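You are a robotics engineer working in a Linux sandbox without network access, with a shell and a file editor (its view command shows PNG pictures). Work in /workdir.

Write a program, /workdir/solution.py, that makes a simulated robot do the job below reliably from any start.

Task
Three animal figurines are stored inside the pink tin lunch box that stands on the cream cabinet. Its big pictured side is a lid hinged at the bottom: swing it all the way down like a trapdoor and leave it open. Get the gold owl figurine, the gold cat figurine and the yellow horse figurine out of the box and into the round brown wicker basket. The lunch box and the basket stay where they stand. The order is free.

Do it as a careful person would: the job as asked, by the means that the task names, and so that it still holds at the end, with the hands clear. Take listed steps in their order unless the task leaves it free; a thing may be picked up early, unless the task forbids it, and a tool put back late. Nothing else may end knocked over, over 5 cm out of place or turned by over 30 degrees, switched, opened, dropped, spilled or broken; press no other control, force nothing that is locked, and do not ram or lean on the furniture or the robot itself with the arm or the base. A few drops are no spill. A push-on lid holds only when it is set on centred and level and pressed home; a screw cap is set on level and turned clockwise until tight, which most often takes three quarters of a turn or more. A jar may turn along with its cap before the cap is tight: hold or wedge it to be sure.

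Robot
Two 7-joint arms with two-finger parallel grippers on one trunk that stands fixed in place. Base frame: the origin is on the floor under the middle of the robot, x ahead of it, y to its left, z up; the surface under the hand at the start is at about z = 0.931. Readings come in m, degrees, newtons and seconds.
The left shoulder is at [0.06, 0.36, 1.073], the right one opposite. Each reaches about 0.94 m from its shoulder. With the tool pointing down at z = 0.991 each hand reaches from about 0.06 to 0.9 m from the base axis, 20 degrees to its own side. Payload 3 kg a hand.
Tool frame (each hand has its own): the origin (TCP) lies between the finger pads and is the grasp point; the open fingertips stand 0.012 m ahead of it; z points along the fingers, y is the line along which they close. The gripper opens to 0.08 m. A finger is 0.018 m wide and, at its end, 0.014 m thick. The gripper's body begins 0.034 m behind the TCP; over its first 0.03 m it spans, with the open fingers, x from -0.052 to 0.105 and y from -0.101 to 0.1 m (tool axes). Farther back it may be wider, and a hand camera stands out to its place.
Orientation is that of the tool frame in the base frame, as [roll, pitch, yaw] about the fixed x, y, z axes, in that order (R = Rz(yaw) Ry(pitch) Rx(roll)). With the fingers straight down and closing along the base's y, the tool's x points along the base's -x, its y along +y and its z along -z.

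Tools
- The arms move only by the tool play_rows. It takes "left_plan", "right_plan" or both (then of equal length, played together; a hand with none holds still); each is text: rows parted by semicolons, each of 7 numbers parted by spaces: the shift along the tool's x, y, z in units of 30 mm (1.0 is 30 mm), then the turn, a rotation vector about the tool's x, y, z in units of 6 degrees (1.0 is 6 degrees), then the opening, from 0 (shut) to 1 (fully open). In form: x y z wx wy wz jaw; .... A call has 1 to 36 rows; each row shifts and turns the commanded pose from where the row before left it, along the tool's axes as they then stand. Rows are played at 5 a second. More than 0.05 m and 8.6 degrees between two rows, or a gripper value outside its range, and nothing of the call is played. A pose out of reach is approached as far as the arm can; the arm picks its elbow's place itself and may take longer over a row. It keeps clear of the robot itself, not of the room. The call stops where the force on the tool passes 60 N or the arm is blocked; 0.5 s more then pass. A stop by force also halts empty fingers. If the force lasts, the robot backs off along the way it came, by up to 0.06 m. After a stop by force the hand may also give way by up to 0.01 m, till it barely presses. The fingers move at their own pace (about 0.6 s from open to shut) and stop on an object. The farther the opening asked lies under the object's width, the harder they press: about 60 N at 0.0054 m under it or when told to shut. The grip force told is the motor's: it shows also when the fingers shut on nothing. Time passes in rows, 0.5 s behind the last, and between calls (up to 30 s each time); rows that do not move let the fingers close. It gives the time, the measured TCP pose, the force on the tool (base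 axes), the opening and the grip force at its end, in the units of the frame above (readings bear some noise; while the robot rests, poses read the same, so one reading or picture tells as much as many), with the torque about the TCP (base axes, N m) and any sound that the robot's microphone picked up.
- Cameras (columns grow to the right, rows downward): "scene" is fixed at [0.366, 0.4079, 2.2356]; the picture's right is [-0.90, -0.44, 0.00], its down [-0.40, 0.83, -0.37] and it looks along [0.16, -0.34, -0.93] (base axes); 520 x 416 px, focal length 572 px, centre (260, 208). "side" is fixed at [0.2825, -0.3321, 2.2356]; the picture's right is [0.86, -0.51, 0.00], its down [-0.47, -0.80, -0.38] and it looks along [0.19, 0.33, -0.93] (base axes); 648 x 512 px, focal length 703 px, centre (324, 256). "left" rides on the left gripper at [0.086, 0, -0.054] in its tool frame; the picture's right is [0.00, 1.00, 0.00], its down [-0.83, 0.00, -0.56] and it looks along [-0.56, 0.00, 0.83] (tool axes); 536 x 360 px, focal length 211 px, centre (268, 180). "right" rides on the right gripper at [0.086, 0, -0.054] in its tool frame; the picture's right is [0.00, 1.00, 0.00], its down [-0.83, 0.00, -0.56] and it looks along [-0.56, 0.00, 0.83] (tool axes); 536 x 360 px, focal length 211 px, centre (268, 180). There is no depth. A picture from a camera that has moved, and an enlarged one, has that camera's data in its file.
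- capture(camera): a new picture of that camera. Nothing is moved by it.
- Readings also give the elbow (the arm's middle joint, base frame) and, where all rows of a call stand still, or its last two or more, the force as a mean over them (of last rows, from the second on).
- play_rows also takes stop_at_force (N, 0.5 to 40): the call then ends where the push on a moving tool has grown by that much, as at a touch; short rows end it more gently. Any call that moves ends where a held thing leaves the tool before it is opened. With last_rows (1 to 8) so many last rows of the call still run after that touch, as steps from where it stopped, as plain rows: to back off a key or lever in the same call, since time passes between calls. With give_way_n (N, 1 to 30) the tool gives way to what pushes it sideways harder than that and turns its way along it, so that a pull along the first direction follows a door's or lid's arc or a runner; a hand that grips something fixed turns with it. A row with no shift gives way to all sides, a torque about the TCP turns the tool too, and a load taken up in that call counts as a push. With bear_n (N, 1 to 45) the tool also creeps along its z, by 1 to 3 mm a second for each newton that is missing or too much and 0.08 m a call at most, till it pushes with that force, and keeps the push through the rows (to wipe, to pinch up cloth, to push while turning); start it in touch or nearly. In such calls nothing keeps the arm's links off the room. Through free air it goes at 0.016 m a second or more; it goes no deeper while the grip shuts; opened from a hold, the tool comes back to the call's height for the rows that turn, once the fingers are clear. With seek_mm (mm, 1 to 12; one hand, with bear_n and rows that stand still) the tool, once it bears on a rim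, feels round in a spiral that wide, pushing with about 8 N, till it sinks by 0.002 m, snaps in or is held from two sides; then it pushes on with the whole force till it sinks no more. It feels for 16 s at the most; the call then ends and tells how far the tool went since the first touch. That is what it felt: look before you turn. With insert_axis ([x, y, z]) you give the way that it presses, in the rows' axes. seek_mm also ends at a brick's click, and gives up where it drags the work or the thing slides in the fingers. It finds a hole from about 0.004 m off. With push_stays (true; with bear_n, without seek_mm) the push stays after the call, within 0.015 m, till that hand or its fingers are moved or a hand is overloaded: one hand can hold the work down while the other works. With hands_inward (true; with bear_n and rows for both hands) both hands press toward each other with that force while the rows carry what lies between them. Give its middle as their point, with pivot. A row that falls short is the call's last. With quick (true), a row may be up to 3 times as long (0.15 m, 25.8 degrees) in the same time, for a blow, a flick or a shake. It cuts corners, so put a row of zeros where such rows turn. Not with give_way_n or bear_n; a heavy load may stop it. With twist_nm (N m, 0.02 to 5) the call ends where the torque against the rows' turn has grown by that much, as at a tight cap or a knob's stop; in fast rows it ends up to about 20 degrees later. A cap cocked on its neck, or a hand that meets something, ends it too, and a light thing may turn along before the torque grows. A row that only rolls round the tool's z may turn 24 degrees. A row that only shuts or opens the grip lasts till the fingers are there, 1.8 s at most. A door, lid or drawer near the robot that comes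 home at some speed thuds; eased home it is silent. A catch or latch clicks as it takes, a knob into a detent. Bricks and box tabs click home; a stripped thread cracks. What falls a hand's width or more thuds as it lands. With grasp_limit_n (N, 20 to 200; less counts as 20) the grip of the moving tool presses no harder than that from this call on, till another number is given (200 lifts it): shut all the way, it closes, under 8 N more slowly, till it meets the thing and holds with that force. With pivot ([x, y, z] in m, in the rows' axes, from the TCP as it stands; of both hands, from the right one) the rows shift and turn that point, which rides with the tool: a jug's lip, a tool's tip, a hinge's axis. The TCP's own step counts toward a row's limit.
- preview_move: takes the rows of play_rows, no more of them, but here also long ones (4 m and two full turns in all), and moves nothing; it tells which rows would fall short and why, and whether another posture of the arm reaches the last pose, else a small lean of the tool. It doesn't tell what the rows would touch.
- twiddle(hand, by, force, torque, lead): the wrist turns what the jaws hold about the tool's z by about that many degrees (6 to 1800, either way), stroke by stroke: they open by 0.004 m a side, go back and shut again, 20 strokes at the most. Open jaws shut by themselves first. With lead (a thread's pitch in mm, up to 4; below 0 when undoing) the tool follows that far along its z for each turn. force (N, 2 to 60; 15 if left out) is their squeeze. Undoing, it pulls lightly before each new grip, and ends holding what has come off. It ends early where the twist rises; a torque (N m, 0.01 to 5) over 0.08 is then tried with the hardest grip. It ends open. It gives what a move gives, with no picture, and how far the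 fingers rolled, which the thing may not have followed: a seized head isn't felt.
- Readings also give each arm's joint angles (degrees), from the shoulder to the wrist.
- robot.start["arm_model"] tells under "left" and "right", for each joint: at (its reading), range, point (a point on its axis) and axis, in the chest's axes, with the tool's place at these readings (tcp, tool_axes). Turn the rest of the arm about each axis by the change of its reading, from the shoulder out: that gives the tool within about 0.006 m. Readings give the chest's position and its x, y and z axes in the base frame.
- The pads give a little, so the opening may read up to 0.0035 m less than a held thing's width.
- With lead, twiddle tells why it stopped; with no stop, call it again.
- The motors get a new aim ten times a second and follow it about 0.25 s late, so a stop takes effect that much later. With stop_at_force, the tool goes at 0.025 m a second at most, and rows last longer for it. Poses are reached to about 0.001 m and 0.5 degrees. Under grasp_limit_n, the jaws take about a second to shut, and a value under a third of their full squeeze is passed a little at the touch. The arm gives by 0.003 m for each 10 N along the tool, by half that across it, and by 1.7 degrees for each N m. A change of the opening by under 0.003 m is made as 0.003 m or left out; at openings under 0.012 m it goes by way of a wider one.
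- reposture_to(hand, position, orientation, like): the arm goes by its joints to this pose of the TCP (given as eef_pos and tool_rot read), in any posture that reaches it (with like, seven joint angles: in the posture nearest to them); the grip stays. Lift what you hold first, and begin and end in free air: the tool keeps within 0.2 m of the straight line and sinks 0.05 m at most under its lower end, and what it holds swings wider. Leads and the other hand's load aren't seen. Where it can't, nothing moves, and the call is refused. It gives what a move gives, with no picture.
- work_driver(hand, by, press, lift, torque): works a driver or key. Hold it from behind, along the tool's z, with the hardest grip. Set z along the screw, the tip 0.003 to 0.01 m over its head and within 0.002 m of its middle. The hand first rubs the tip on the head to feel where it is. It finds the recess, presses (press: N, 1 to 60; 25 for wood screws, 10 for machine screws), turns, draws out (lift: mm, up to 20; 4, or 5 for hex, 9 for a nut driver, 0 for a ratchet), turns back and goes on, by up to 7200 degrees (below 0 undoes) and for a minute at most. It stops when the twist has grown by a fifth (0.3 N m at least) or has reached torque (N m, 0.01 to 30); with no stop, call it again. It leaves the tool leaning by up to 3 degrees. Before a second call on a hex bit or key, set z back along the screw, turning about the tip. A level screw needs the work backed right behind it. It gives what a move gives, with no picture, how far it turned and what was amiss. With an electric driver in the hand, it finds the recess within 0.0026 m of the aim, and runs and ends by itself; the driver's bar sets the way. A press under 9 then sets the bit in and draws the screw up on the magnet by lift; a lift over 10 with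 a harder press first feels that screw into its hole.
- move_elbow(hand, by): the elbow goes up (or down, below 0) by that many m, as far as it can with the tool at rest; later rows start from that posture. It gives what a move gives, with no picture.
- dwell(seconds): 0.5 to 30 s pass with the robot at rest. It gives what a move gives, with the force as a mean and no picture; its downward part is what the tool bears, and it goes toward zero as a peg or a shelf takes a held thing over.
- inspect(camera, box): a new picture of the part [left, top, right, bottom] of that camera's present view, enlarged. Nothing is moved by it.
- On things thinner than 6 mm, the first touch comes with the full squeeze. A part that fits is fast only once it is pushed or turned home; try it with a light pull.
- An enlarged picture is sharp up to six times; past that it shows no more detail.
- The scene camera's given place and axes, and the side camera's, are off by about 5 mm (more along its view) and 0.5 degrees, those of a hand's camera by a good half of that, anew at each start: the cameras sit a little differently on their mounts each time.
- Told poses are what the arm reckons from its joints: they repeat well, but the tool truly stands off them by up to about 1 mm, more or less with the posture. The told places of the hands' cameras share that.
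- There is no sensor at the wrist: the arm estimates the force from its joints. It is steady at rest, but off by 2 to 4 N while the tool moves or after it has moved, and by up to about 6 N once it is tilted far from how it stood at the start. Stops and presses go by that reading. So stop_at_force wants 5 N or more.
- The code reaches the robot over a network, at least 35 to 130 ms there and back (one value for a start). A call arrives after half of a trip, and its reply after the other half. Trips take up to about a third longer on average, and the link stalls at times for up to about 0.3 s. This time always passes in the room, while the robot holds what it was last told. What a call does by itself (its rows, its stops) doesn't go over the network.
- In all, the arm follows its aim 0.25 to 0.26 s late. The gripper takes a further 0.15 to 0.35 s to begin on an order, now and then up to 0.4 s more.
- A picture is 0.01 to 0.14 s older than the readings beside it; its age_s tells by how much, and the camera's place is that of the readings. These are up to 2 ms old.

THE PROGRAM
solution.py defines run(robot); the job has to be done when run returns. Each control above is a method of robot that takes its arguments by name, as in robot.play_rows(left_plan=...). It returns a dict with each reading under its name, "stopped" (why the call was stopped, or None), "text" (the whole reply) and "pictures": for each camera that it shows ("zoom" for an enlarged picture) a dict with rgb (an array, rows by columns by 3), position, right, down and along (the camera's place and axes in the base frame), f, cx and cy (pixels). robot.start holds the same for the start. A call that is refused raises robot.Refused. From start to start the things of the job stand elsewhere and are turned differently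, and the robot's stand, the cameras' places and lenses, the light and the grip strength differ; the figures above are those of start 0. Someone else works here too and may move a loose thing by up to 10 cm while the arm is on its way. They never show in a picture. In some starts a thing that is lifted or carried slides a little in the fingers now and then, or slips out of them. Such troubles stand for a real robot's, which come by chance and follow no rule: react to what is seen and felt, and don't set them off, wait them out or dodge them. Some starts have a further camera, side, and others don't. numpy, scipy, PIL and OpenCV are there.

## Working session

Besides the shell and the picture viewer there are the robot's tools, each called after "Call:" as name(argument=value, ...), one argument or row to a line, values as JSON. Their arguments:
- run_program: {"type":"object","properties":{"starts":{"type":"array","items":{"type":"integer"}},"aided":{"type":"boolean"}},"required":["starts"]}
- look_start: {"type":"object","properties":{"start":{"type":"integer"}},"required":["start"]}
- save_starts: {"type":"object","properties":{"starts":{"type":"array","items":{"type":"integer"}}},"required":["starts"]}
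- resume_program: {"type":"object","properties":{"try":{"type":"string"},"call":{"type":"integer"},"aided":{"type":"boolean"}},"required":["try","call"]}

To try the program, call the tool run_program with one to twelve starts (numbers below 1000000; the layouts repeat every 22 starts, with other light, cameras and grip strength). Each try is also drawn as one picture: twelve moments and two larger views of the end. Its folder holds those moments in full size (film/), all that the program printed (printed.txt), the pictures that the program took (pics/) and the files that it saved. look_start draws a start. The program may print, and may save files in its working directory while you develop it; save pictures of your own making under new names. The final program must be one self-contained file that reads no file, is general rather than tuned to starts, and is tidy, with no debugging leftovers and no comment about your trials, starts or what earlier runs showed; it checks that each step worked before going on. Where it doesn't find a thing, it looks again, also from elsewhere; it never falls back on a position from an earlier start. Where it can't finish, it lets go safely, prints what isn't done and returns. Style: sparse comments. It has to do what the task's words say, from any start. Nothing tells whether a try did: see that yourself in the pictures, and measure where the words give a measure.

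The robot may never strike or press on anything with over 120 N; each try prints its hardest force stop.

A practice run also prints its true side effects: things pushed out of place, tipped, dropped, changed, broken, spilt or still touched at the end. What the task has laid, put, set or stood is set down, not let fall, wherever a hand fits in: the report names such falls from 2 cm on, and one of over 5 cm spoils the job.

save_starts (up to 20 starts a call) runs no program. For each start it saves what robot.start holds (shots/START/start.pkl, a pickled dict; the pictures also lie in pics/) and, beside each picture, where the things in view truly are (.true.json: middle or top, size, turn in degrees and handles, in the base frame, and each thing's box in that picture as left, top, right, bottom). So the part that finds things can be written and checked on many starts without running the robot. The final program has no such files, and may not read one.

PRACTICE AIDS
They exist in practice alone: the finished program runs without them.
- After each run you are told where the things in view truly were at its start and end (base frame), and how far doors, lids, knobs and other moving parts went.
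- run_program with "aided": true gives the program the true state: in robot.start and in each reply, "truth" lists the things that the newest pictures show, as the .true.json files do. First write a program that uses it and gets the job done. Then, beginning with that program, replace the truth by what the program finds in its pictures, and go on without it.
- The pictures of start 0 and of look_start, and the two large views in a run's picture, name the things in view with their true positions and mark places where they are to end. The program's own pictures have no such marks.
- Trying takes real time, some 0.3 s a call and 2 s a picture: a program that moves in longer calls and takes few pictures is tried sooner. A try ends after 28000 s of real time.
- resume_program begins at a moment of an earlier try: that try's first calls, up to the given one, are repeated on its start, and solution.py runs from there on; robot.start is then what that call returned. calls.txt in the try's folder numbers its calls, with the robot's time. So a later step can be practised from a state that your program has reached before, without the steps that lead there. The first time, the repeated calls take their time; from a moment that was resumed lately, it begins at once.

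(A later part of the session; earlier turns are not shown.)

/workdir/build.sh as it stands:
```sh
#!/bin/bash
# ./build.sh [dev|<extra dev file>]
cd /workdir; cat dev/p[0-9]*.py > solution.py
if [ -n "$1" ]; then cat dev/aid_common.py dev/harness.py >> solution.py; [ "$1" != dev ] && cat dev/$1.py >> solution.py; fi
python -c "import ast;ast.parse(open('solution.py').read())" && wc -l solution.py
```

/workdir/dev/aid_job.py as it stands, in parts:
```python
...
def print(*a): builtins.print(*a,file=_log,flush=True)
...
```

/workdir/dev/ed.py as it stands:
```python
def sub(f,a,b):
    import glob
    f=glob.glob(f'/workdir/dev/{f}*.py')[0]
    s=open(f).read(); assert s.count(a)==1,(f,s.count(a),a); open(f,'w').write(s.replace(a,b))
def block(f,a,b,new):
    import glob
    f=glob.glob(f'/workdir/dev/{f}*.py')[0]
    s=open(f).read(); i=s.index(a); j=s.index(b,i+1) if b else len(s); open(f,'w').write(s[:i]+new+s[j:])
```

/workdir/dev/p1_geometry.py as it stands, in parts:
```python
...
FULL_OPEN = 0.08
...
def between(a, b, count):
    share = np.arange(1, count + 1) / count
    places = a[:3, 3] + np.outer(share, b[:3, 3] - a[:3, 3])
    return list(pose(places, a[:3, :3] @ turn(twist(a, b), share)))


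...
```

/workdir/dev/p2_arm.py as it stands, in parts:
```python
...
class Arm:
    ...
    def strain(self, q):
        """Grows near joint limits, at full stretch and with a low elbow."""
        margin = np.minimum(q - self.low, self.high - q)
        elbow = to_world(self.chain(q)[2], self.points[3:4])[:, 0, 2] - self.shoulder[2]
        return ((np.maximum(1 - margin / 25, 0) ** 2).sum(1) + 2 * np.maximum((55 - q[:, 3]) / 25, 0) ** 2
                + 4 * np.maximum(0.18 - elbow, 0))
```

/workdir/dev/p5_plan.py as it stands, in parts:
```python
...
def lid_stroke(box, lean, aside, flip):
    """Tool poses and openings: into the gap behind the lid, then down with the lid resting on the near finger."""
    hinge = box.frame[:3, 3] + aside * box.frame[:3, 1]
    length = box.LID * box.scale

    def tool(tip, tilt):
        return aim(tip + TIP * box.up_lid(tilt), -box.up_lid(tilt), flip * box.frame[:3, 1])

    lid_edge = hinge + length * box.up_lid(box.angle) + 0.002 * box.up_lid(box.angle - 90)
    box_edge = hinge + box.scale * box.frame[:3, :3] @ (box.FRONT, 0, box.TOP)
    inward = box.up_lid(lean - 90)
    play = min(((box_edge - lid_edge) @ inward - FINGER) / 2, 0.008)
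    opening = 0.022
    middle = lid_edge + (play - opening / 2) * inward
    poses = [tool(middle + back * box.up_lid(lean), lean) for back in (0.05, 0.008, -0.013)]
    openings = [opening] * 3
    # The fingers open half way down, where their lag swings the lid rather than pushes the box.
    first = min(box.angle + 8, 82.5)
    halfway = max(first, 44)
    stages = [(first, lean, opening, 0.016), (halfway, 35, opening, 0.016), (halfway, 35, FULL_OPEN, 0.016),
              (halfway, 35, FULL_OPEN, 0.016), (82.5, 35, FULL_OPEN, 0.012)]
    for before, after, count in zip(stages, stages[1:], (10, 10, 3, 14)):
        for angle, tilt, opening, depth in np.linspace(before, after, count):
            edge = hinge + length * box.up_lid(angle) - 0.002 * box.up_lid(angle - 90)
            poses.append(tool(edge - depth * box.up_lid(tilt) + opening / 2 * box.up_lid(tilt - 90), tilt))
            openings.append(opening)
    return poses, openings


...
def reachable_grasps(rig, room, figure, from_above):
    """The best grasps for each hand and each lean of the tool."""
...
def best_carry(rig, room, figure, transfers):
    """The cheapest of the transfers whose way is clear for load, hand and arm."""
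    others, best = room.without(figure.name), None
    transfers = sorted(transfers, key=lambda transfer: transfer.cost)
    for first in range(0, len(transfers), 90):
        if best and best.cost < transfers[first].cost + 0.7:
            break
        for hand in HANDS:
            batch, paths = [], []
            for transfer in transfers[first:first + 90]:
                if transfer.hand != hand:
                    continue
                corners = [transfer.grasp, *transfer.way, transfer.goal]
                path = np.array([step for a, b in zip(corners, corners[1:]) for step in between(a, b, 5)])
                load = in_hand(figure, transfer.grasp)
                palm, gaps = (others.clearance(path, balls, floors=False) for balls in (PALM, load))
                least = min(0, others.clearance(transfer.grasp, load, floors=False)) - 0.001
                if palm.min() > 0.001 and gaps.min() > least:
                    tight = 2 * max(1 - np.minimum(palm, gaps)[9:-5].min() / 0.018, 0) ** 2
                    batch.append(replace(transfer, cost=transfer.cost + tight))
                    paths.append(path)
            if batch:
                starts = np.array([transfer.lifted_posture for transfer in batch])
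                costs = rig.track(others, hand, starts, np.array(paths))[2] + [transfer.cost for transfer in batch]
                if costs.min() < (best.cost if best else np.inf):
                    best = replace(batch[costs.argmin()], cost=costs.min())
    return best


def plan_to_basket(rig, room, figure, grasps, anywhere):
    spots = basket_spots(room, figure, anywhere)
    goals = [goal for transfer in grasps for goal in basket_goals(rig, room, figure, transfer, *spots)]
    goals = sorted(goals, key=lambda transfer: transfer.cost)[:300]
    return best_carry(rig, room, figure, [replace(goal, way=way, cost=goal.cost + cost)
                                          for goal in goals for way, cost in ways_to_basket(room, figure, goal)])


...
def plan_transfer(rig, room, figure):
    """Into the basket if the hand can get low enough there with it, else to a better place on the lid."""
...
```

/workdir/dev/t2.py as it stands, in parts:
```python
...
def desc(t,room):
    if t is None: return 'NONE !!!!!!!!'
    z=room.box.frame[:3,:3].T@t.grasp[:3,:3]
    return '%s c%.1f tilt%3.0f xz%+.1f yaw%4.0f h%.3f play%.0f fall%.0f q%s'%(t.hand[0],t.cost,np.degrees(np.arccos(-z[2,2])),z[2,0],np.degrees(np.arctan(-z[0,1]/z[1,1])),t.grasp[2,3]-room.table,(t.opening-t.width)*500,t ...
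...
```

```bash
cd /workdir && sed -n 222,250p runs/011_start47/log.txt | cut -c1-200; echo; sed -n 30,60p runs/011_start51/log.txt | cut -c1-200; sed -n 395,412p runs/011_start45/log.txt | cut -c1-200
```

```text
confirm cat 1.8s 
advance cat 6.2s 
plan_transfer  2.6s hand right lean 20 w 0.0284 open 0.0484 fall 0.000 cost 1.1 BASKET goal [ 0.785 -0.016  1.013]
     #137 repo r 176.4 [0.4811, 0.1819, 1.0742] F [-0.3, -0.4, 0.2] w 0.0797 q [ 59  21  -3  92 -20  62  80] dq 1 gap 0.064 
     #138 play r 177.2 [0.4809, 0.1822, 1.0738] F [-0.2, -0.2, -0.4] w 0.0797 q [ 59  21  -3  93 -20  61  80]  gap 0.064 
     pic 44 right 
best_fit  0.6s Box share 0.92 n 59
refit  0.6s Box share 0.92 n 59 views 1
refit  0.0s Basket share 0.00 n 0 views 0
     pic 45 scene 
     pic 46 side 
best_fit  1.4s Basket share 0.87 n 201
refit  1.5s Basket share 0.84 n 201 views 3
check_basket  1.6s box err [1.5 0.  0.4 0.  0.2 0.1] true [0.635 0.225] basket err [-1.9 -0.9  0.2 -1.   2.3] true [0.823, -0.026]
     pic 47 right zoom
compare  0.1s 0.70 cat err [ 0.4 -0.1  1.2] 1deg | prior cat err [0.4 1.2 1.5] 3deg
line_up cat 2.4s 
     #144 play r 183.0 [0.481, 0.182, 1.0735] F [-0.5, -0.4, -0.6] w 0.0486 q [ 59  21  -3  93 -20  61  80]  gap 0.064 
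     #145 play r 183.9 [0.4871, 0.1784, 1.055] F [-1.0, -0.5, -0.3] w 0.0486 q [ 59  22  -4  94 -21  59  81]  gap 0.064 
     #146 play r 186.0 [0.4999, 0.175, 1.0173] F [-0.5, 0.3, 0.3] w 0.0486 q [ 58  25  -4  95 -21  55  80]  gap 0.064 
     #147 play r 188.2 [0.5, 0.1751, 1.0174] F [-0.4, 0.2, 0.1] w 0.0262 q [ 58  25  -4  95 -21  55  80]  gap 0.064 
grip cat 0.0s 
     #148 play r 189.7 [0.5006, 0.1756, 1.1239] F [-1.6, -0.8, -1.5] w 0.0262 q [ 58  21  -3  86 -19  68  76]  gap 0.064 
     #149 play r 192.0 [0.643, 0.0808, 1.1231] F [-0.1, 0.9, -2.4] w 0.0262 q [ 46  26  -6  79 -15  64  61]  gap 0.064 
     #150 play r 194.1 [0.783, -0.0156, 1.1233] F [-2.1, 0.4, -0.2] w 0.0262 q [32 42 -7 54 -9 70 45]  gap 0.064 
     pic 48 right 
refit  0.0s Basket share 0.91 n 64 views 1
check_basket  0.0s box err [-5.1  5.4  0.4 -4.   0.2  0.1] true [0.642 0.22 ] basket err [-2.2  0.3  0.2 -1.   2.3] true [0.823, -0.026]
     #153 play r 196.1 [0.7845, -0.0147, 1.1234] F [-1.8, 0.1, -0.8] w 0.0262 q [32 43 -7 52 -9 71 45]  gap 0.064 

survey  3.4s box err [ 0.3  0.6 -1.7 -0.1  0.3 -0.1] true [0.845 0.091] basket err [-0.3 -0.5 -1.7 -0.9  2.8] true [0.81, -0.243]
plan_lid  0.2s ((18, 0.04, 1), 'left')
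     #20 repo l 19.3 [0.7773, 0.0565, 1.1564] F [0.9, 0.5, 0.0] w 0.08 q [ 20  33  13  67 -40  67 -74] dq 0 gap 0.083 
     #21 repo l 20.7 [0.8035, 0.1342, 1.1523] F [2.0, -1.6, -0.1] w 0.08 q [  6  34  18  65 -16  66 -70] dq 0 gap 0.063 
     pic 10 left 
refit  0.0s Box share 0.88 n 77 views 1
refit  0.0s Basket share 0.00 n 0 views 0
     pic 11 scene 
     pic 12 side 
refit  0.0s Basket share 0.90 n 221 views 3
check_basket  0.1s box err [-0.1  0.5 -1.7 -0.2  0.3 -0.1] true [0.845 0.091] basket err [-0.6 -0.3 -1.7 -0.9  2.8] true [0.81, -0.243]
     #26 play l 24.2 [0.8037, 0.1351, 1.1522] F [2.3, -1.9, -0.3] w 0.0225 q [  6  34  18  65 -16  66 -70]  gap 0.063 
     #27 play l 25.6 [0.8158, 0.1339, 1.1129] F [0.0, 0.2, 0.4] w 0.0225 q [  6  36  17  67 -16  61 -70]  gap 0.059 
     #28 play l 27.8 [0.8229, 0.1323, 1.0929] F [0.5, 0.0, 0.0] w 0.0225 q [  7  39  17  66 -17  60 -70]  gap 0.058 
     #29 play l 28.9 [0.7945, 0.1364, 1.0848] F [-0.2, 0.7, 0.5] w 0.0225 q [  4  30  17  83 -18  48 -67]  gap 0.062 
LIDSTEP 3 [0.845, 0.091, 0.927] 21.1 0.0225
     #31 play l 30.2 [0.77, 0.1373, 1.0728] F [0.3, -0.3, 0.8] w 0.0225 q [  5  23  15  96 -21  36 -62]  gap 0.076 
LIDSTEP 6 [0.846, 0.091, 0.927] 31.5 0.0225
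     #33 play l 31.7 [0.7379, 0.1387, 1.0498] F [-0.3, -2.0, 0.7] w 0.0225 q [  7  18  11 110 -31  21 -52]  gap 0.083 
LIDSTEP 10 [0.846, 0.091, 0.927] 44.9 0.0225
     #35 play l 35.0 [0.763, 0.138, 1.0671] F [-1.0, -0.7, 0.9] w 0.0798 q [  6  21  12 103 -28  24 -56]  gap 0.081 
LIDSTEP 23 [0.854, 0.09, 0.927] 47.0 0.0798
     #37 play l 36.6 [0.7397, 0.1396, 1.0407] F [-0.7, 0.2, 2.6] w 0.0798 q [  8  19  10 110 -32  20 -50]  gap 0.083 
LIDSTEP 28 [0.855, 0.09, 0.927] 59.4 0.0798
     #39 play l 38.3 [0.7186, 0.1407, 1.0016] F [-0.2, 0.3, 2.6] w 0.0798 q [ 10  19   7 115 -38  14 -44]  gap 0.083 
LIDSTEP 33 [0.855, 0.09, 0.927] 88.2 0.0798
     #41 play l 39.8 [0.7109, 0.1411, 0.9695] F [-0.1, 1.4, -0.1] w 0.0798 q [ 13  22   3 116 -43  11 -39]  gap 0.083 
LIDSTEP 37 [0.855, 0.09, 0.927] 88.2 0.0798
     #43 play l 42.2 [0.6916, 0.1431, 0.9691] F [1.1, -0.3, 0.1] w 0.0798 q [ 14  19   1 120 -45  10 -36]  gap 0.082 
     #44 play l 44.0 [0.69, 0.1421, 1.0896] F [-0.2, 0.5, 0.4] w 0.0798 q [  8   8  11 118 -26  22 -55]  gap 0.083 
plan_views  0.1s left
     pic 80 side 
best_fit  1.4s Basket share 0.86 n 156
refit  1.5s Basket share 0.85 n 156 views 3
check_basket  1.6s box err [ 1.1 -0.8 -0.   0.1 -0.3 -0.5] true [0.706 0.131] basket err [ 0.2  0.4  0.8 -0.3 -0.3] true [0.619, -0.199]
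confirm owl 1.9s 
advance owl 6.1s 
plan_transfer  4.5s hand left lean 10 w 0.0333 open 0.0533 fall 0.000 cost 0.9 BASKET goal [ 0.583 -0.198  1.   ]
     #250 repo l 334.4 [0.563, 0.1001, 1.0648] F [-0.2, -0.4, 1.0] w 0.0794 q [ 133    2 -106  123   -3   49   30] dq 2 gap 0.076 
     #251 play l 335.1 [0.563, 0.1001, 1.0649] F [-0.3, -0.6, 1.0] w 0.0794 q [ 133    2 -106  123   -3   49   30]  gap 0.076 
     pic 81 left 
best_fit  0.1s Box share 0.96 n 49
refit  0.1s Box share 0.96 n 49 views 1
refit  0.0s Basket share 0.92 n 25 views 1
     pic 82 scene 
     pic 83 side 
best_fit  1.5s Basket share 0.90 n 181
refit  1.5s Basket share 0.82 n 181 views 3
check_basket  1.6s box err [ 3.  -0.1  0.1 -0.1 -0.3 -0.3] true [0.706 0.131] basket err [ 0.1  0.2  0.8 -0.3 -0.3] true [0.619, -0.199]
```

```bash
cd /workdir && python - <<'E'
import pickle
s=pickle.load(open('shots/0/start.pkl','rb'))
print(s['arm_model']['left']['range']); print(s['arm_model']['right']['range'])
E
ls runs/011_start47 runs/011_start47/film; sed -n 160,175p runs/011_start47/calls.txt | cut -c1-250
```

```text
[[-164.0, 164.0], [-99.0, 99.0], [-164.0, 164.0], [6.0, 174.0], [-164.0, 164.0], [-33.0, 179.0], [-209.0, 119.0]]
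[[-164.0, 164.0], [-99.0, 99.0], [-164.0, 164.0], [6.0, 174.0], [-164.0, 164.0], [-33.0, 179.0], [-209.0, 119.0]]
runs/011_start47:
calls.txt
data.pkl
film
film.png
log.txt
pics
printed.txt
solution.py

runs/011_start47/film:
00_0s.png
01_20s.png
02_38s.png
03_71s.png
04_91s.png
05_111s.png
06_134s.png
07_157s.png
08_186s.png
09_238s.png
10_289s.png
11_336s.png
160 208.2 s inspect
161 208.3 s inspect
162 208.3 s inspect
163 210.1 s reposture_to
164 211.2 s dwell
165 211.3 s inspect
166 211.3 s inspect
167 213.1 s reposture_to
168 214.9 s reposture_to
169 216.1 s dwell
170 216.1 s inspect
171 216.2 s inspect
172 216.3 s inspect
173 216.3 s inspect
174 225.3 s reposture_to
175 227.3 s reposture_to
```

```bash
cd /workdir && export OMP_NUM_THREADS=1 && python - <<'E'
import sys; sys.path.insert(0,'dev')
from ed import *
block('p5',"    # The fingers open half way down","    for before, after, count in zip(stages","""    # Half way down the hand stands still and the opening fingers lower the lid; this keeps the palm off the top.
    first, halfway, opened, last = np.minimum([box.angle + 8, *max(box.angle + 8, 35) + np.array([0, 10]), 90], 82.5)
    stages = [(first, lean, opening, 0.016), (halfway, 40, opening, 0.016), (opened, 40, FULL_OPEN, 0.016),
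              (opened, 40, FULL_OPEN, 0.016), (last, 35, FULL_OPEN, 0.012)]
""")
sub('p5',"for step in between(a, b, 5)])","for step in between(a, b, 10)])")
sub('p5',"tight = 2 * max(1 - np.minimum(palm, gaps)[9:-5].min() / 0.018, 0) ** 2","tight = 4 * max(1 - np.minimum(palm, gaps)[-31:-10].min() / 0.028, 0) ** 2")
sub('p5',"paths.append(path)","paths.append(path[1::2])")
sub('p2','''        """Grows near joint limits, at full stretch and with a low elbow."""
        margin = np.minimum(q - self.low, self.high - q)
''','''        """Grows near joint limits, at full stretch and with a low elbow."""
        margin = np.minimum(q - self.low, self.high - q) / (70, 25, 70, 25, 25, 25, 25)
''')
sub('p2',"np.maximum(1 - margin / 25, 0) ** 2).sum(1)","np.maximum(1 - margin, 0) ** 2) @ (6, 1, 6, 1, 1, 1, 1)")
E
sed -n '/def strain/,$p' dev/p2_arm.py; cat dev/t2.py; grep -ho " q \[[^]]*\]" runs/01[01]*/log.txt | tr -d 'q[]' | python -c "
import sys,numpy as np
a=np.loadtxt(sys.stdin); print(np.percentile(a,[0,1,5,50,95,99,100],axis=0))"
```

```text
    def strain(self, q):
        """Grows near joint limits, at full stretch and with a low elbow."""
        margin = np.minimum(q - self.low, self.high - q) / (70, 25, 70, 25, 25, 25, 25)
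        elbow = to_world(self.chain(q)[2], self.points[3:4])[:, 0, 2] - self.shoulder[2]
        return ((np.maximum(1 - margin, 0) ** 2) @ (6, 1, 6, 1, 1, 1, 1) + 2 * np.maximum((55 - q[:, 3]) / 25, 0) ** 2
                + 4 * np.maximum(0.18 - elbow, 0))


from util import *
import time
class Fake:
    Refused=KeyError
    def __init__(s,k): s.start=load_start(k)
def desc(t,room):
    if t is None: return 'NONE !!!!!!!!'
    z=room.box.frame[:3,:3].T@t.grasp[:3,:3]
    return '%s c%.1f tilt%3.0f xz%+.1f yaw%4.0f h%.3f play%.0f fall%.0f q%s'%(t.hand[0],t.cost,np.degrees(np.arccos(-z[2,2])),z[2,0],np.degrees(np.arctan(-z[0,1]/z[1,1])),t.grasp[2,3]-room.table,(t.opening-t.width)*500,t.fall*1000,t.posture.round().astype(int))
for k in map(int,sys.argv[1:]):
    rig=Rig(Fake(k)); room=true_room(load_truth(k)); room.box.angle=88.2
    for h in HANDS: rig.state[h+'_joint angles']=PARKED
    for n in SHAPES:
        f=room.figures[n]; t0=time.time()
        t=plan_to_lid(rig,room,f,reachable_grasps(rig,room,f,False)); s=f'{k} {n[0]} '+desc(t,room)+' %.1fs'%(time.time()-t0)
        if t is None: print(s); continue
        f=room.figures[n]=replace(f,frame=t.goal@np.linalg.inv(t.grasp)@f.frame); t0=time.time()
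        t=plan_to_basket(rig,room,f,reachable_grasps(rig,room,f,True)); print(s,'|',desc(t,room).split(' q')[0],'%.1fs'%(time.time()-t0))
        if t is None: del room.figures[n]; continue
        room.figures[n]=replace(f,frame=t.goal@np.linalg.inv(t.grasp)@f.frame)
[[-117.    -74.   -137.     48.   -155.    -16.   -161.  ]
 [-100.12  -63.   -106.56   55.   -136.    -10.   -152.  ]
 [ -52.    -63.    -82.8    66.   -116.4    -2.    -91.  ]
 [  14.      9.      4.    116.     -8.     58.     -4.  ]
 [ 113.4    43.     69.4   150.     47.    100.     86.  ]
 [ 135.28   51.28  109.    156.28  112.    100.    100.  ]
 [ 164.     59.    121.    164.    127.    111.    109.  ]]
```

```bash
cd /workdir && export OMP_NUM_THREADS=1 && python - <<'E'
import sys; sys.path.insert(0,'dev')
from ed import *
block('p5',"    first, halfway, opened, last =","    stages = [(first","""    first, halfway, opened, last = np.clip(box.angle + np.array([8, 8, 18, 18]), (0, 35, 45, 82.5), 82.5)
""")
s=open('dev/t2.py').read()
s=s.replace("t=plan_to_basket(rig,room,f,reachable_grasps(rig,room,f,True));","t=plan_transfer(rig,room,f);").replace("desc(t,room).split(' q')[0]","desc(t,room).split(' q')[0],t.posture[[0,2]].round()").replace("+desc(t,room)+","+desc(t,room).split(' q')[0]+str(t and t.posture[[0,2]].round())+")
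open('dev/t2.py','w').write(s)
E
cd dev; (python t2.py 0 1 2 3 4 5 6 7 8 9 10 > /tmp/a.txt 2>&1 &); python t2.py 11 12 13 14 15 16 17 18 19 20 21 > /tmp/b.txt 2>&1; sleep 15; cat /tmp/a.txt /tmp/b.txt; cd ..; ./build.sh dev
```

```text
0 h l c2.9 tilt 50 xz-0.8 yaw  -0 h0.070 play10 fall0[ 66. -50.] 2.5s | l c1.2 tilt 10 xz-0.2 yaw  -0 h0.078 play10 fall0 [-25.  47.] 2.4s
0 c r c2.9 tilt 80 xz+1.0 yaw  -6 h0.070 play4 fall0[45.  1.] 2.8s | l c1.3 tilt 10 xz-0.2 yaw -28 h0.082 play10 fall0 [-3. 24.] 4.9s
0 o l c3.6 tilt 80 xz+1.0 yaw  17 h0.067 play4 fall0[ 81. -69.] 1.8s | l c1.7 tilt 10 xz-0.2 yaw -28 h0.078 play10 fall0 [-3. 24.] 7.5s
1 h r c2.6 tilt 80 xz+1.0 yaw   0 h0.065 play10 fall0[47.  2.] 2.6s | l c1.2 tilt 10 xz-0.2 yaw   0 h0.077 play10 fall0 [ 4. 24.] 2.9s
1 c r c2.4 tilt 80 xz+1.0 yaw  -9 h0.069 play4 fall0[25. 28.] 3.0s | l c1.2 tilt 10 xz-0.2 yaw -39 h0.080 play10 fall0 [ 1. 24.] 4.2s
1 o l c3.1 tilt 80 xz+1.0 yaw  14 h0.066 play4 fall0[ 6. 16.] 2.5s | r c1.3 tilt 10 xz-0.2 yaw  66 h0.077 play10 fall0 [48. -7.] 5.8s
2 h r c1.9 tilt 80 xz+1.0 yaw  -0 h0.067 play10 fall0[51.  6.] 1.8s | l c1.2 tilt  0 xz-0.0 yaw  -0 h0.078 play10 fall0 [-5. 35.] 4.1s
2 c r c2.7 tilt 80 xz+1.0 yaw -12 h0.070 play4 fall0[51.  6.] 3.1s | l c1.2 tilt  0 xz+0.0 yaw -34 h0.082 play10 fall0 [-2. 31.] 4.7s
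2 o l c2.7 tilt 80 xz+1.0 yaw  11 h0.068 play4 fall0[32. -5.] 2.4s | l c1.2 tilt 10 xz+0.2 yaw -34 h0.079 play10 fall0 [-4. 34.] 5.5s
3 h r c1.0 tilt 45 xz-0.7 yaw  -1 h0.064 play10 fall0[ 66. -19.] 1.0s | r c1.7 tilt 20 xz-0.3 yaw  -1 h0.075 play10 fall0 [31. 28.] 1.8s
3 c r c1.9 tilt 80 xz+1.0 yaw  -8 h0.066 play6 fall0[52.  5.] 2.9s | r c2.0 tilt 20 xz+0.3 yaw -31 h0.078 play10 fall0 [47. 13.] 2.7s
3 o l c2.9 tilt 80 xz+1.0 yaw  14 h0.064 play6 fall0[ 6. 11.] 2.6s | r c3.4 tilt 30 xz+0.5 yaw -31 h0.078 play10 fall3 [43. 22.] 2.5s
4 h l c1.9 tilt 80 xz+1.0 yaw   1 h0.067 play10 fall0[25.  3.] 1.7s | r c1.3 tilt 10 xz-0.2 yaw   1 h0.079 play10 fall0 [ 6. 33.] 2.3s
4 c r c1.5 tilt 80 xz+1.0 yaw -10 h0.072 play6 fall0[16. 24.] 2.3s | r c1.4 tilt 10 xz-0.2 yaw  35 h0.083 play10 fall0 [ 5. 30.] 2.8s
4 o l c2.7 tilt 80 xz+1.0 yaw  12 h0.069 play4 fall0[11. 17.] 2.5s | r c1.3 tilt 10 xz-0.2 yaw  50 h0.080 play10 fall0 [33. -2.] 3.3s
5 h r c1.4 tilt 75 xz+1.0 yaw   0 h0.067 play10 fall0[48. 10.] 0.9s | r c1.3 tilt 10 xz-0.2 yaw   0 h0.077 play10 fall0 [-38.  78.] 2.9s
5 c r c3.2 tilt 80 xz+1.0 yaw -11 h0.069 play3 fall0[31. 29.] 3.2s | l c1.3 tilt 10 xz-0.2 yaw -41 h0.081 play10 fall0 [-2. 40.] 5.0s
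5 o l c4.2 tilt 80 xz+1.0 yaw  19 h0.067 play3 fall0[17. 25.] 2.5s | r c1.2 tilt 10 xz-0.2 yaw  64 h0.077 play10 fall0 [21. 27.] 5.8s
6 h r c1.9 tilt 75 xz+1.0 yaw  -1 h0.067 play10 fall0[49.  6.] 1.7s | l c1.2 tilt  0 xz-0.0 yaw  -1 h0.078 play10 fall0 [-4. 38.] 3.2s
6 c r c2.2 tilt 80 xz+1.0 yaw -12 h0.069 play6 fall0[50.  5.] 2.9s | r c1.3 tilt 10 xz-0.2 yaw  63 h0.081 play10 fall0 [18. 28.] 4.4s
6 o l c3.1 tilt 80 xz+1.0 yaw  18 h0.067 play4 fall0[14. 20.] 2.4s | r c2.0 tilt  0 xz+0.0 yaw  63 h0.078 play10 fall0 [27. 21.] 7.7s
7 h l c2.7 tilt 80 xz+1.0 yaw   0 h0.063 play10 fall0[ 37. -19.] 1.4s | r c1.4 tilt 10 xz-0.2 yaw   0 h0.075 play10 fall0 [29.  9.] 1.6s
7 c l c3.4 tilt 50 xz-0.8 yaw -18 h0.069 play6 fall0[24. -1.] 3.5s | r c1.4 tilt 20 xz+0.3 yaw -11 h0.078 play10 fall0 [14. 32.] 2.8s
7 o l c3.4 tilt 80 xz+1.0 yaw  12 h0.064 play4 fall0[10. 11.] 1.5s | r c1.5 tilt 10 xz+0.2 yaw   4 h0.075 play10 fall0 [25. 14.] 3.0s
8 h l c3.3 tilt 50 xz-0.8 yaw  -1 h0.068 play10 fall0[ 58. -44.] 0.7s | r c1.5 tilt 20 xz-0.3 yaw  -1 h0.076 play10 fall0 [55. -4.] 1.3s
8 c l c3.8 tilt 50 xz-0.8 yaw -12 h0.072 play4 fall0[ 43. -31.] 3.2s | r c1.8 tilt 20 xz+0.3 yaw  -5 h0.080 play10 fall0 [36. 23.] 2.2s
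8 o l c3.6 tilt 80 xz+1.0 yaw  18 h0.066 play4 fall0[ 83. -77.] 1.7s | r c3.2 tilt 30 xz+0.5 yaw  10 h0.076 play10 fall6 [36. 19.] 2.2s
9 h r c1.9 tilt 80 xz+1.0 yaw  -0 h0.067 play10 fall0[40.  5.] 1.7s | r c1.3 tilt  0 xz+0.0 yaw  -0 h0.079 play10 fall0 [40. -1.] 2.6s
9 c r c2.5 tilt 80 xz+1.0 yaw -13 h0.071 play4 fall0[41.  4.] 3.1s | r c1.8 tilt 10 xz-0.2 yaw  62 h0.082 play10 fall0 [41. -4.] 5.0s
9 o l c3.6 tilt 80 xz+1.0 yaw   9 h0.068 play3 fall0[ 7. 17.] 2.3s | r c1.8 tilt  0 xz+0.0 yaw  77 h0.079 play10 fall0 [37.  2.] 6.8s
10 h r c1.7 tilt 75 xz+1.0 yaw  -0 h0.065 play10 fall0[64. -6.] 0.9s | r c2.1 tilt 10 xz-0.2 yaw  -0 h0.078 play10 fall0 [57. -1.] 1.5s
10 c r c4.1 tilt 75 xz+1.0 yaw -10 h0.068 play3 fall0[51.  8.] 2.7s | r c2.6 tilt 20 xz-0.3 yaw  73 h0.078 play10 fall3 [21. 31.] 2.3s
10 o l c4.6 tilt 80 xz+1.0 yaw  28 h0.065 play3 fall0[11. 19.] 2.2s | r c4.6 tilt 20 xz+0.3 yaw -32 h0.078 play10 fall3 [47. 14.] 6.7s
11 h l c2.8 tilt 50 xz-0.8 yaw  -0 h0.068 play10 fall0[ 32. -23.] 1.5s | l c1.7 tilt 20 xz-0.3 yaw  -0 h0.076 play10 fall0 [-10.  31.] 1.7s
11 c l c3.2 tilt 50 xz-0.8 yaw -13 h0.068 play4 fall0[17. -2.] 2.6s | r c1.8 tilt 20 xz-0.3 yaw  47 h0.079 play10 fall0 [35.  3.] 2.9s
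11 o l c3.3 tilt 80 xz+1.0 yaw  17 h0.066 play4 fall0[-6. 21.] 1.6s | l c1.4 tilt 20 xz-0.3 yaw -28 h0.077 play10 fall0 [-11.  30.] 4.0s
12 h l c2.2 tilt 75 xz+1.0 yaw   0 h0.065 play10 fall0[ 8. 18.] 1.8s | r c2.2 tilt 10 xz-0.2 yaw   0 h0.079 play10 fall0 [30.  9.] 1.6s
12 c r c2.5 tilt 80 xz+1.0 yaw  -4 h0.068 play4 fall0[34.  3.] 4.1s | r c2.7 tilt 20 xz+0.3 yaw -42 h0.082 play10 fall0 [20. 29.] 3.0s
12 o l c3.2 tilt 80 xz+1.0 yaw  11 h0.065 play4 fall0[ 8. 16.] 2.6s | r c5.3 tilt 30 xz+0.5 yaw -42 h0.076 play10 fall12 [24. 27.] 4.8s
13 h l c2.6 tilt 80 xz+1.0 yaw  -0 h0.065 play10 fall0[ 5. 10.] 2.6s | l c1.2 tilt  0 xz-0.0 yaw  -0 h0.076 play10 fall0 [ 3. 15.] 3.0s
13 c r c3.3 tilt 80 xz+1.0 yaw  -6 h0.068 play4 fall0[50.  2.] 3.4s | l c1.2 tilt  0 xz+0.0 yaw -36 h0.080 play10 fall0 [-4. 22.] 4.8s
13 o l c3.2 tilt 80 xz+1.0 yaw  16 h0.066 play4 fall0[-13.  28.] 1.9s | l c1.6 tilt  0 xz+0.0 yaw -36 h0.077 play10 fall0 [-5. 22.] 8.6s
14 h l c2.3 tilt 80 xz+1.0 yaw   0 h0.067 play10 fall0[30. -5.] 1.6s | l c1.3 tilt 10 xz-0.2 yaw   0 h0.079 play10 fall0 [-2. 34.] 2.6s
14 c l c4.1 tilt 50 xz-0.8 yaw -17 h0.071 play4 fall0[26. -5.] 3.1s | l c1.8 tilt 10 xz-0.2 yaw -55 h0.082 play10 fall0 [-8. 38.] 6.0s
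14 o l c3.8 tilt 80 xz+1.0 yaw  13 h0.069 play3 fall0[ 47. -27.] 2.5s | l c2.1 tilt 10 xz-0.2 yaw -55 h0.080 play10 fall0 [-7. 37.] 9.2s
15 h r c1.9 tilt 80 xz+1.0 yaw   0 h0.066 play10 fall0[48.  4.] 1.8s | l c1.2 tilt  0 xz-0.0 yaw   0 h0.078 play10 fall0 [ 7. 26.] 3.8s
15 c r c2.4 tilt 80 xz+1.0 yaw -15 h0.069 play4 fall0[49.  4.] 3.2s | l c1.8 tilt  0 xz+0.0 yaw -60 h0.081 play10 fall0 [ 5. 27.] 6.5s
15 o l c2.9 tilt 80 xz+1.0 yaw  15 h0.067 play4 fall0[12. 18.] 2.6s | r c1.7 tilt 10 xz-0.2 yaw  75 h0.078 play10 fall0 [29. 15.] 11.6s
16 h r c2.0 tilt 80 xz+1.0 yaw   1 h0.066 play10 fall0[43.  7.] 1.7s | l c1.3 tilt 10 xz-0.2 yaw   1 h0.077 play10 fall0 [ 5. 28.] 3.0s
16 c r c2.6 tilt 80 xz+1.0 yaw -14 h0.069 play4 fall0[25. 29.] 2.9s | r c1.2 tilt 20 xz-0.3 yaw  61 h0.081 play10 fall0 [16. 26.] 4.1s
16 o l c3.7 tilt 80 xz+1.0 yaw  16 h0.067 play3 fall0[-5. 34.] 2.4s | r c1.9 tilt  0 xz+0.0 yaw  61 h0.078 play10 fall0 [42.  1.] 6.4s
17 h l c2.3 tilt 80 xz+1.0 yaw  -0 h0.063 play10 fall0[28. -7.] 0.9s | r c1.4 tilt  0 xz+0.0 yaw  -0 h0.075 play10 fall0 [29. 12.] 1.8s
17 c r c2.9 tilt 80 xz+1.0 yaw  -9 h0.066 play4 fall0[ 52. -17.] 3.6s | r c1.7 tilt 10 xz-0.2 yaw  44 h0.078 play10 fall0 [37. -1.] 3.2s
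17 o l c3.4 tilt 80 xz+1.0 yaw  21 h0.064 play4 fall0[30. -7.] 1.8s | r c3.4 tilt 10 xz+0.2 yaw -31 h0.078 play10 fall0 [32. 11.] 3.0s
18 h l c3.6 tilt 50 xz-0.8 yaw  -0 h0.068 play10 fall0[ 53. -39.] 0.9s | l c1.2 tilt  0 xz-0.0 yaw -20 h0.079 play10 fall0 [5. 9.] 2.2s
18 c l c4.9 tilt 75 xz+1.0 yaw  -2 h0.073 play2 fall0[-12.  28.] 3.4s | l c1.2 tilt  0 xz+0.0 yaw -32 h0.083 play10 fall0 [-6. 20.] 3.9s
18 o l c4.1 tilt 80 xz+1.0 yaw  20 h0.069 play3 fall0[ 86. -79.] 1.5s | l c1.5 tilt  0 xz+0.0 yaw -32 h0.080 play10 fall0 [-6. 20.] 4.5s
19 h r c1.3 tilt 75 xz+1.0 yaw   0 h0.068 play10 fall0[-0. 15.] 0.8s | r c1.3 tilt 10 xz+0.2 yaw   0 h0.078 play10 fall0 [10. -5.] 2.0s
19 c r c2.4 tilt 80 xz+1.0 yaw -14 h0.070 play4 fall0[7. 9.] 2.0s | r c1.2 tilt  0 xz+0.0 yaw  68 h0.082 play10 fall0 [3. 4.] 2.9s
19 o r c3.1 tilt 80 xz+1.0 yaw  16 h0.067 play4 fall0[-9. 24.] 1.6s | r c1.2 tilt 10 xz+0.2 yaw -82 h0.078 play10 fall0 [-5. 16.] 2.3s
20 h l c2.3 tilt 75 xz+1.0 yaw   0 h0.066 play10 fall0[ 4. 16.] 1.8s | l c1.2 tilt 10 xz-0.2 yaw   0 h0.077 play10 fall0 [-9. 34.] 3.0s
20 c r c3.2 tilt 80 xz+1.0 yaw  -8 h0.069 play4 fall0[48.  4.] 2.9s | r c1.3 tilt 20 xz-0.3 yaw  75 h0.080 play10 fall0 [18. 28.] 3.3s
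20 o l c3.8 tilt 80 xz+1.0 yaw  15 h0.067 play3 fall0[ 7. 13.] 2.4s | l c1.2 tilt  0 xz+0.0 yaw -45 h0.078 play10 fall0 [-0. 24.] 6.0s
21 h r c1.4 tilt 75 xz+1.0 yaw  -0 h0.069 play10 fall0[38.  4.] 0.9s | l c1.3 tilt 10 xz-0.2 yaw  -0 h0.079 play10 fall0 [ 4. 31.] 2.6s
21 c r c4.1 tilt 80 xz+1.0 yaw -10 h0.071 play3 fall0[ 80. -47.] 2.5s | r c1.2 tilt 20 xz-0.3 yaw  65 h0.082 play10 fall0 [12. 23.] 3.7s
21 o l c4.8 tilt 80 xz+1.0 yaw  20 h0.069 play2 fall0[14. 18.] 1.7s | r c1.2 tilt 20 xz-0.3 yaw  65 h0.079 play10 fall0 [12. 23.] 5.6s
1919 solution.py
```

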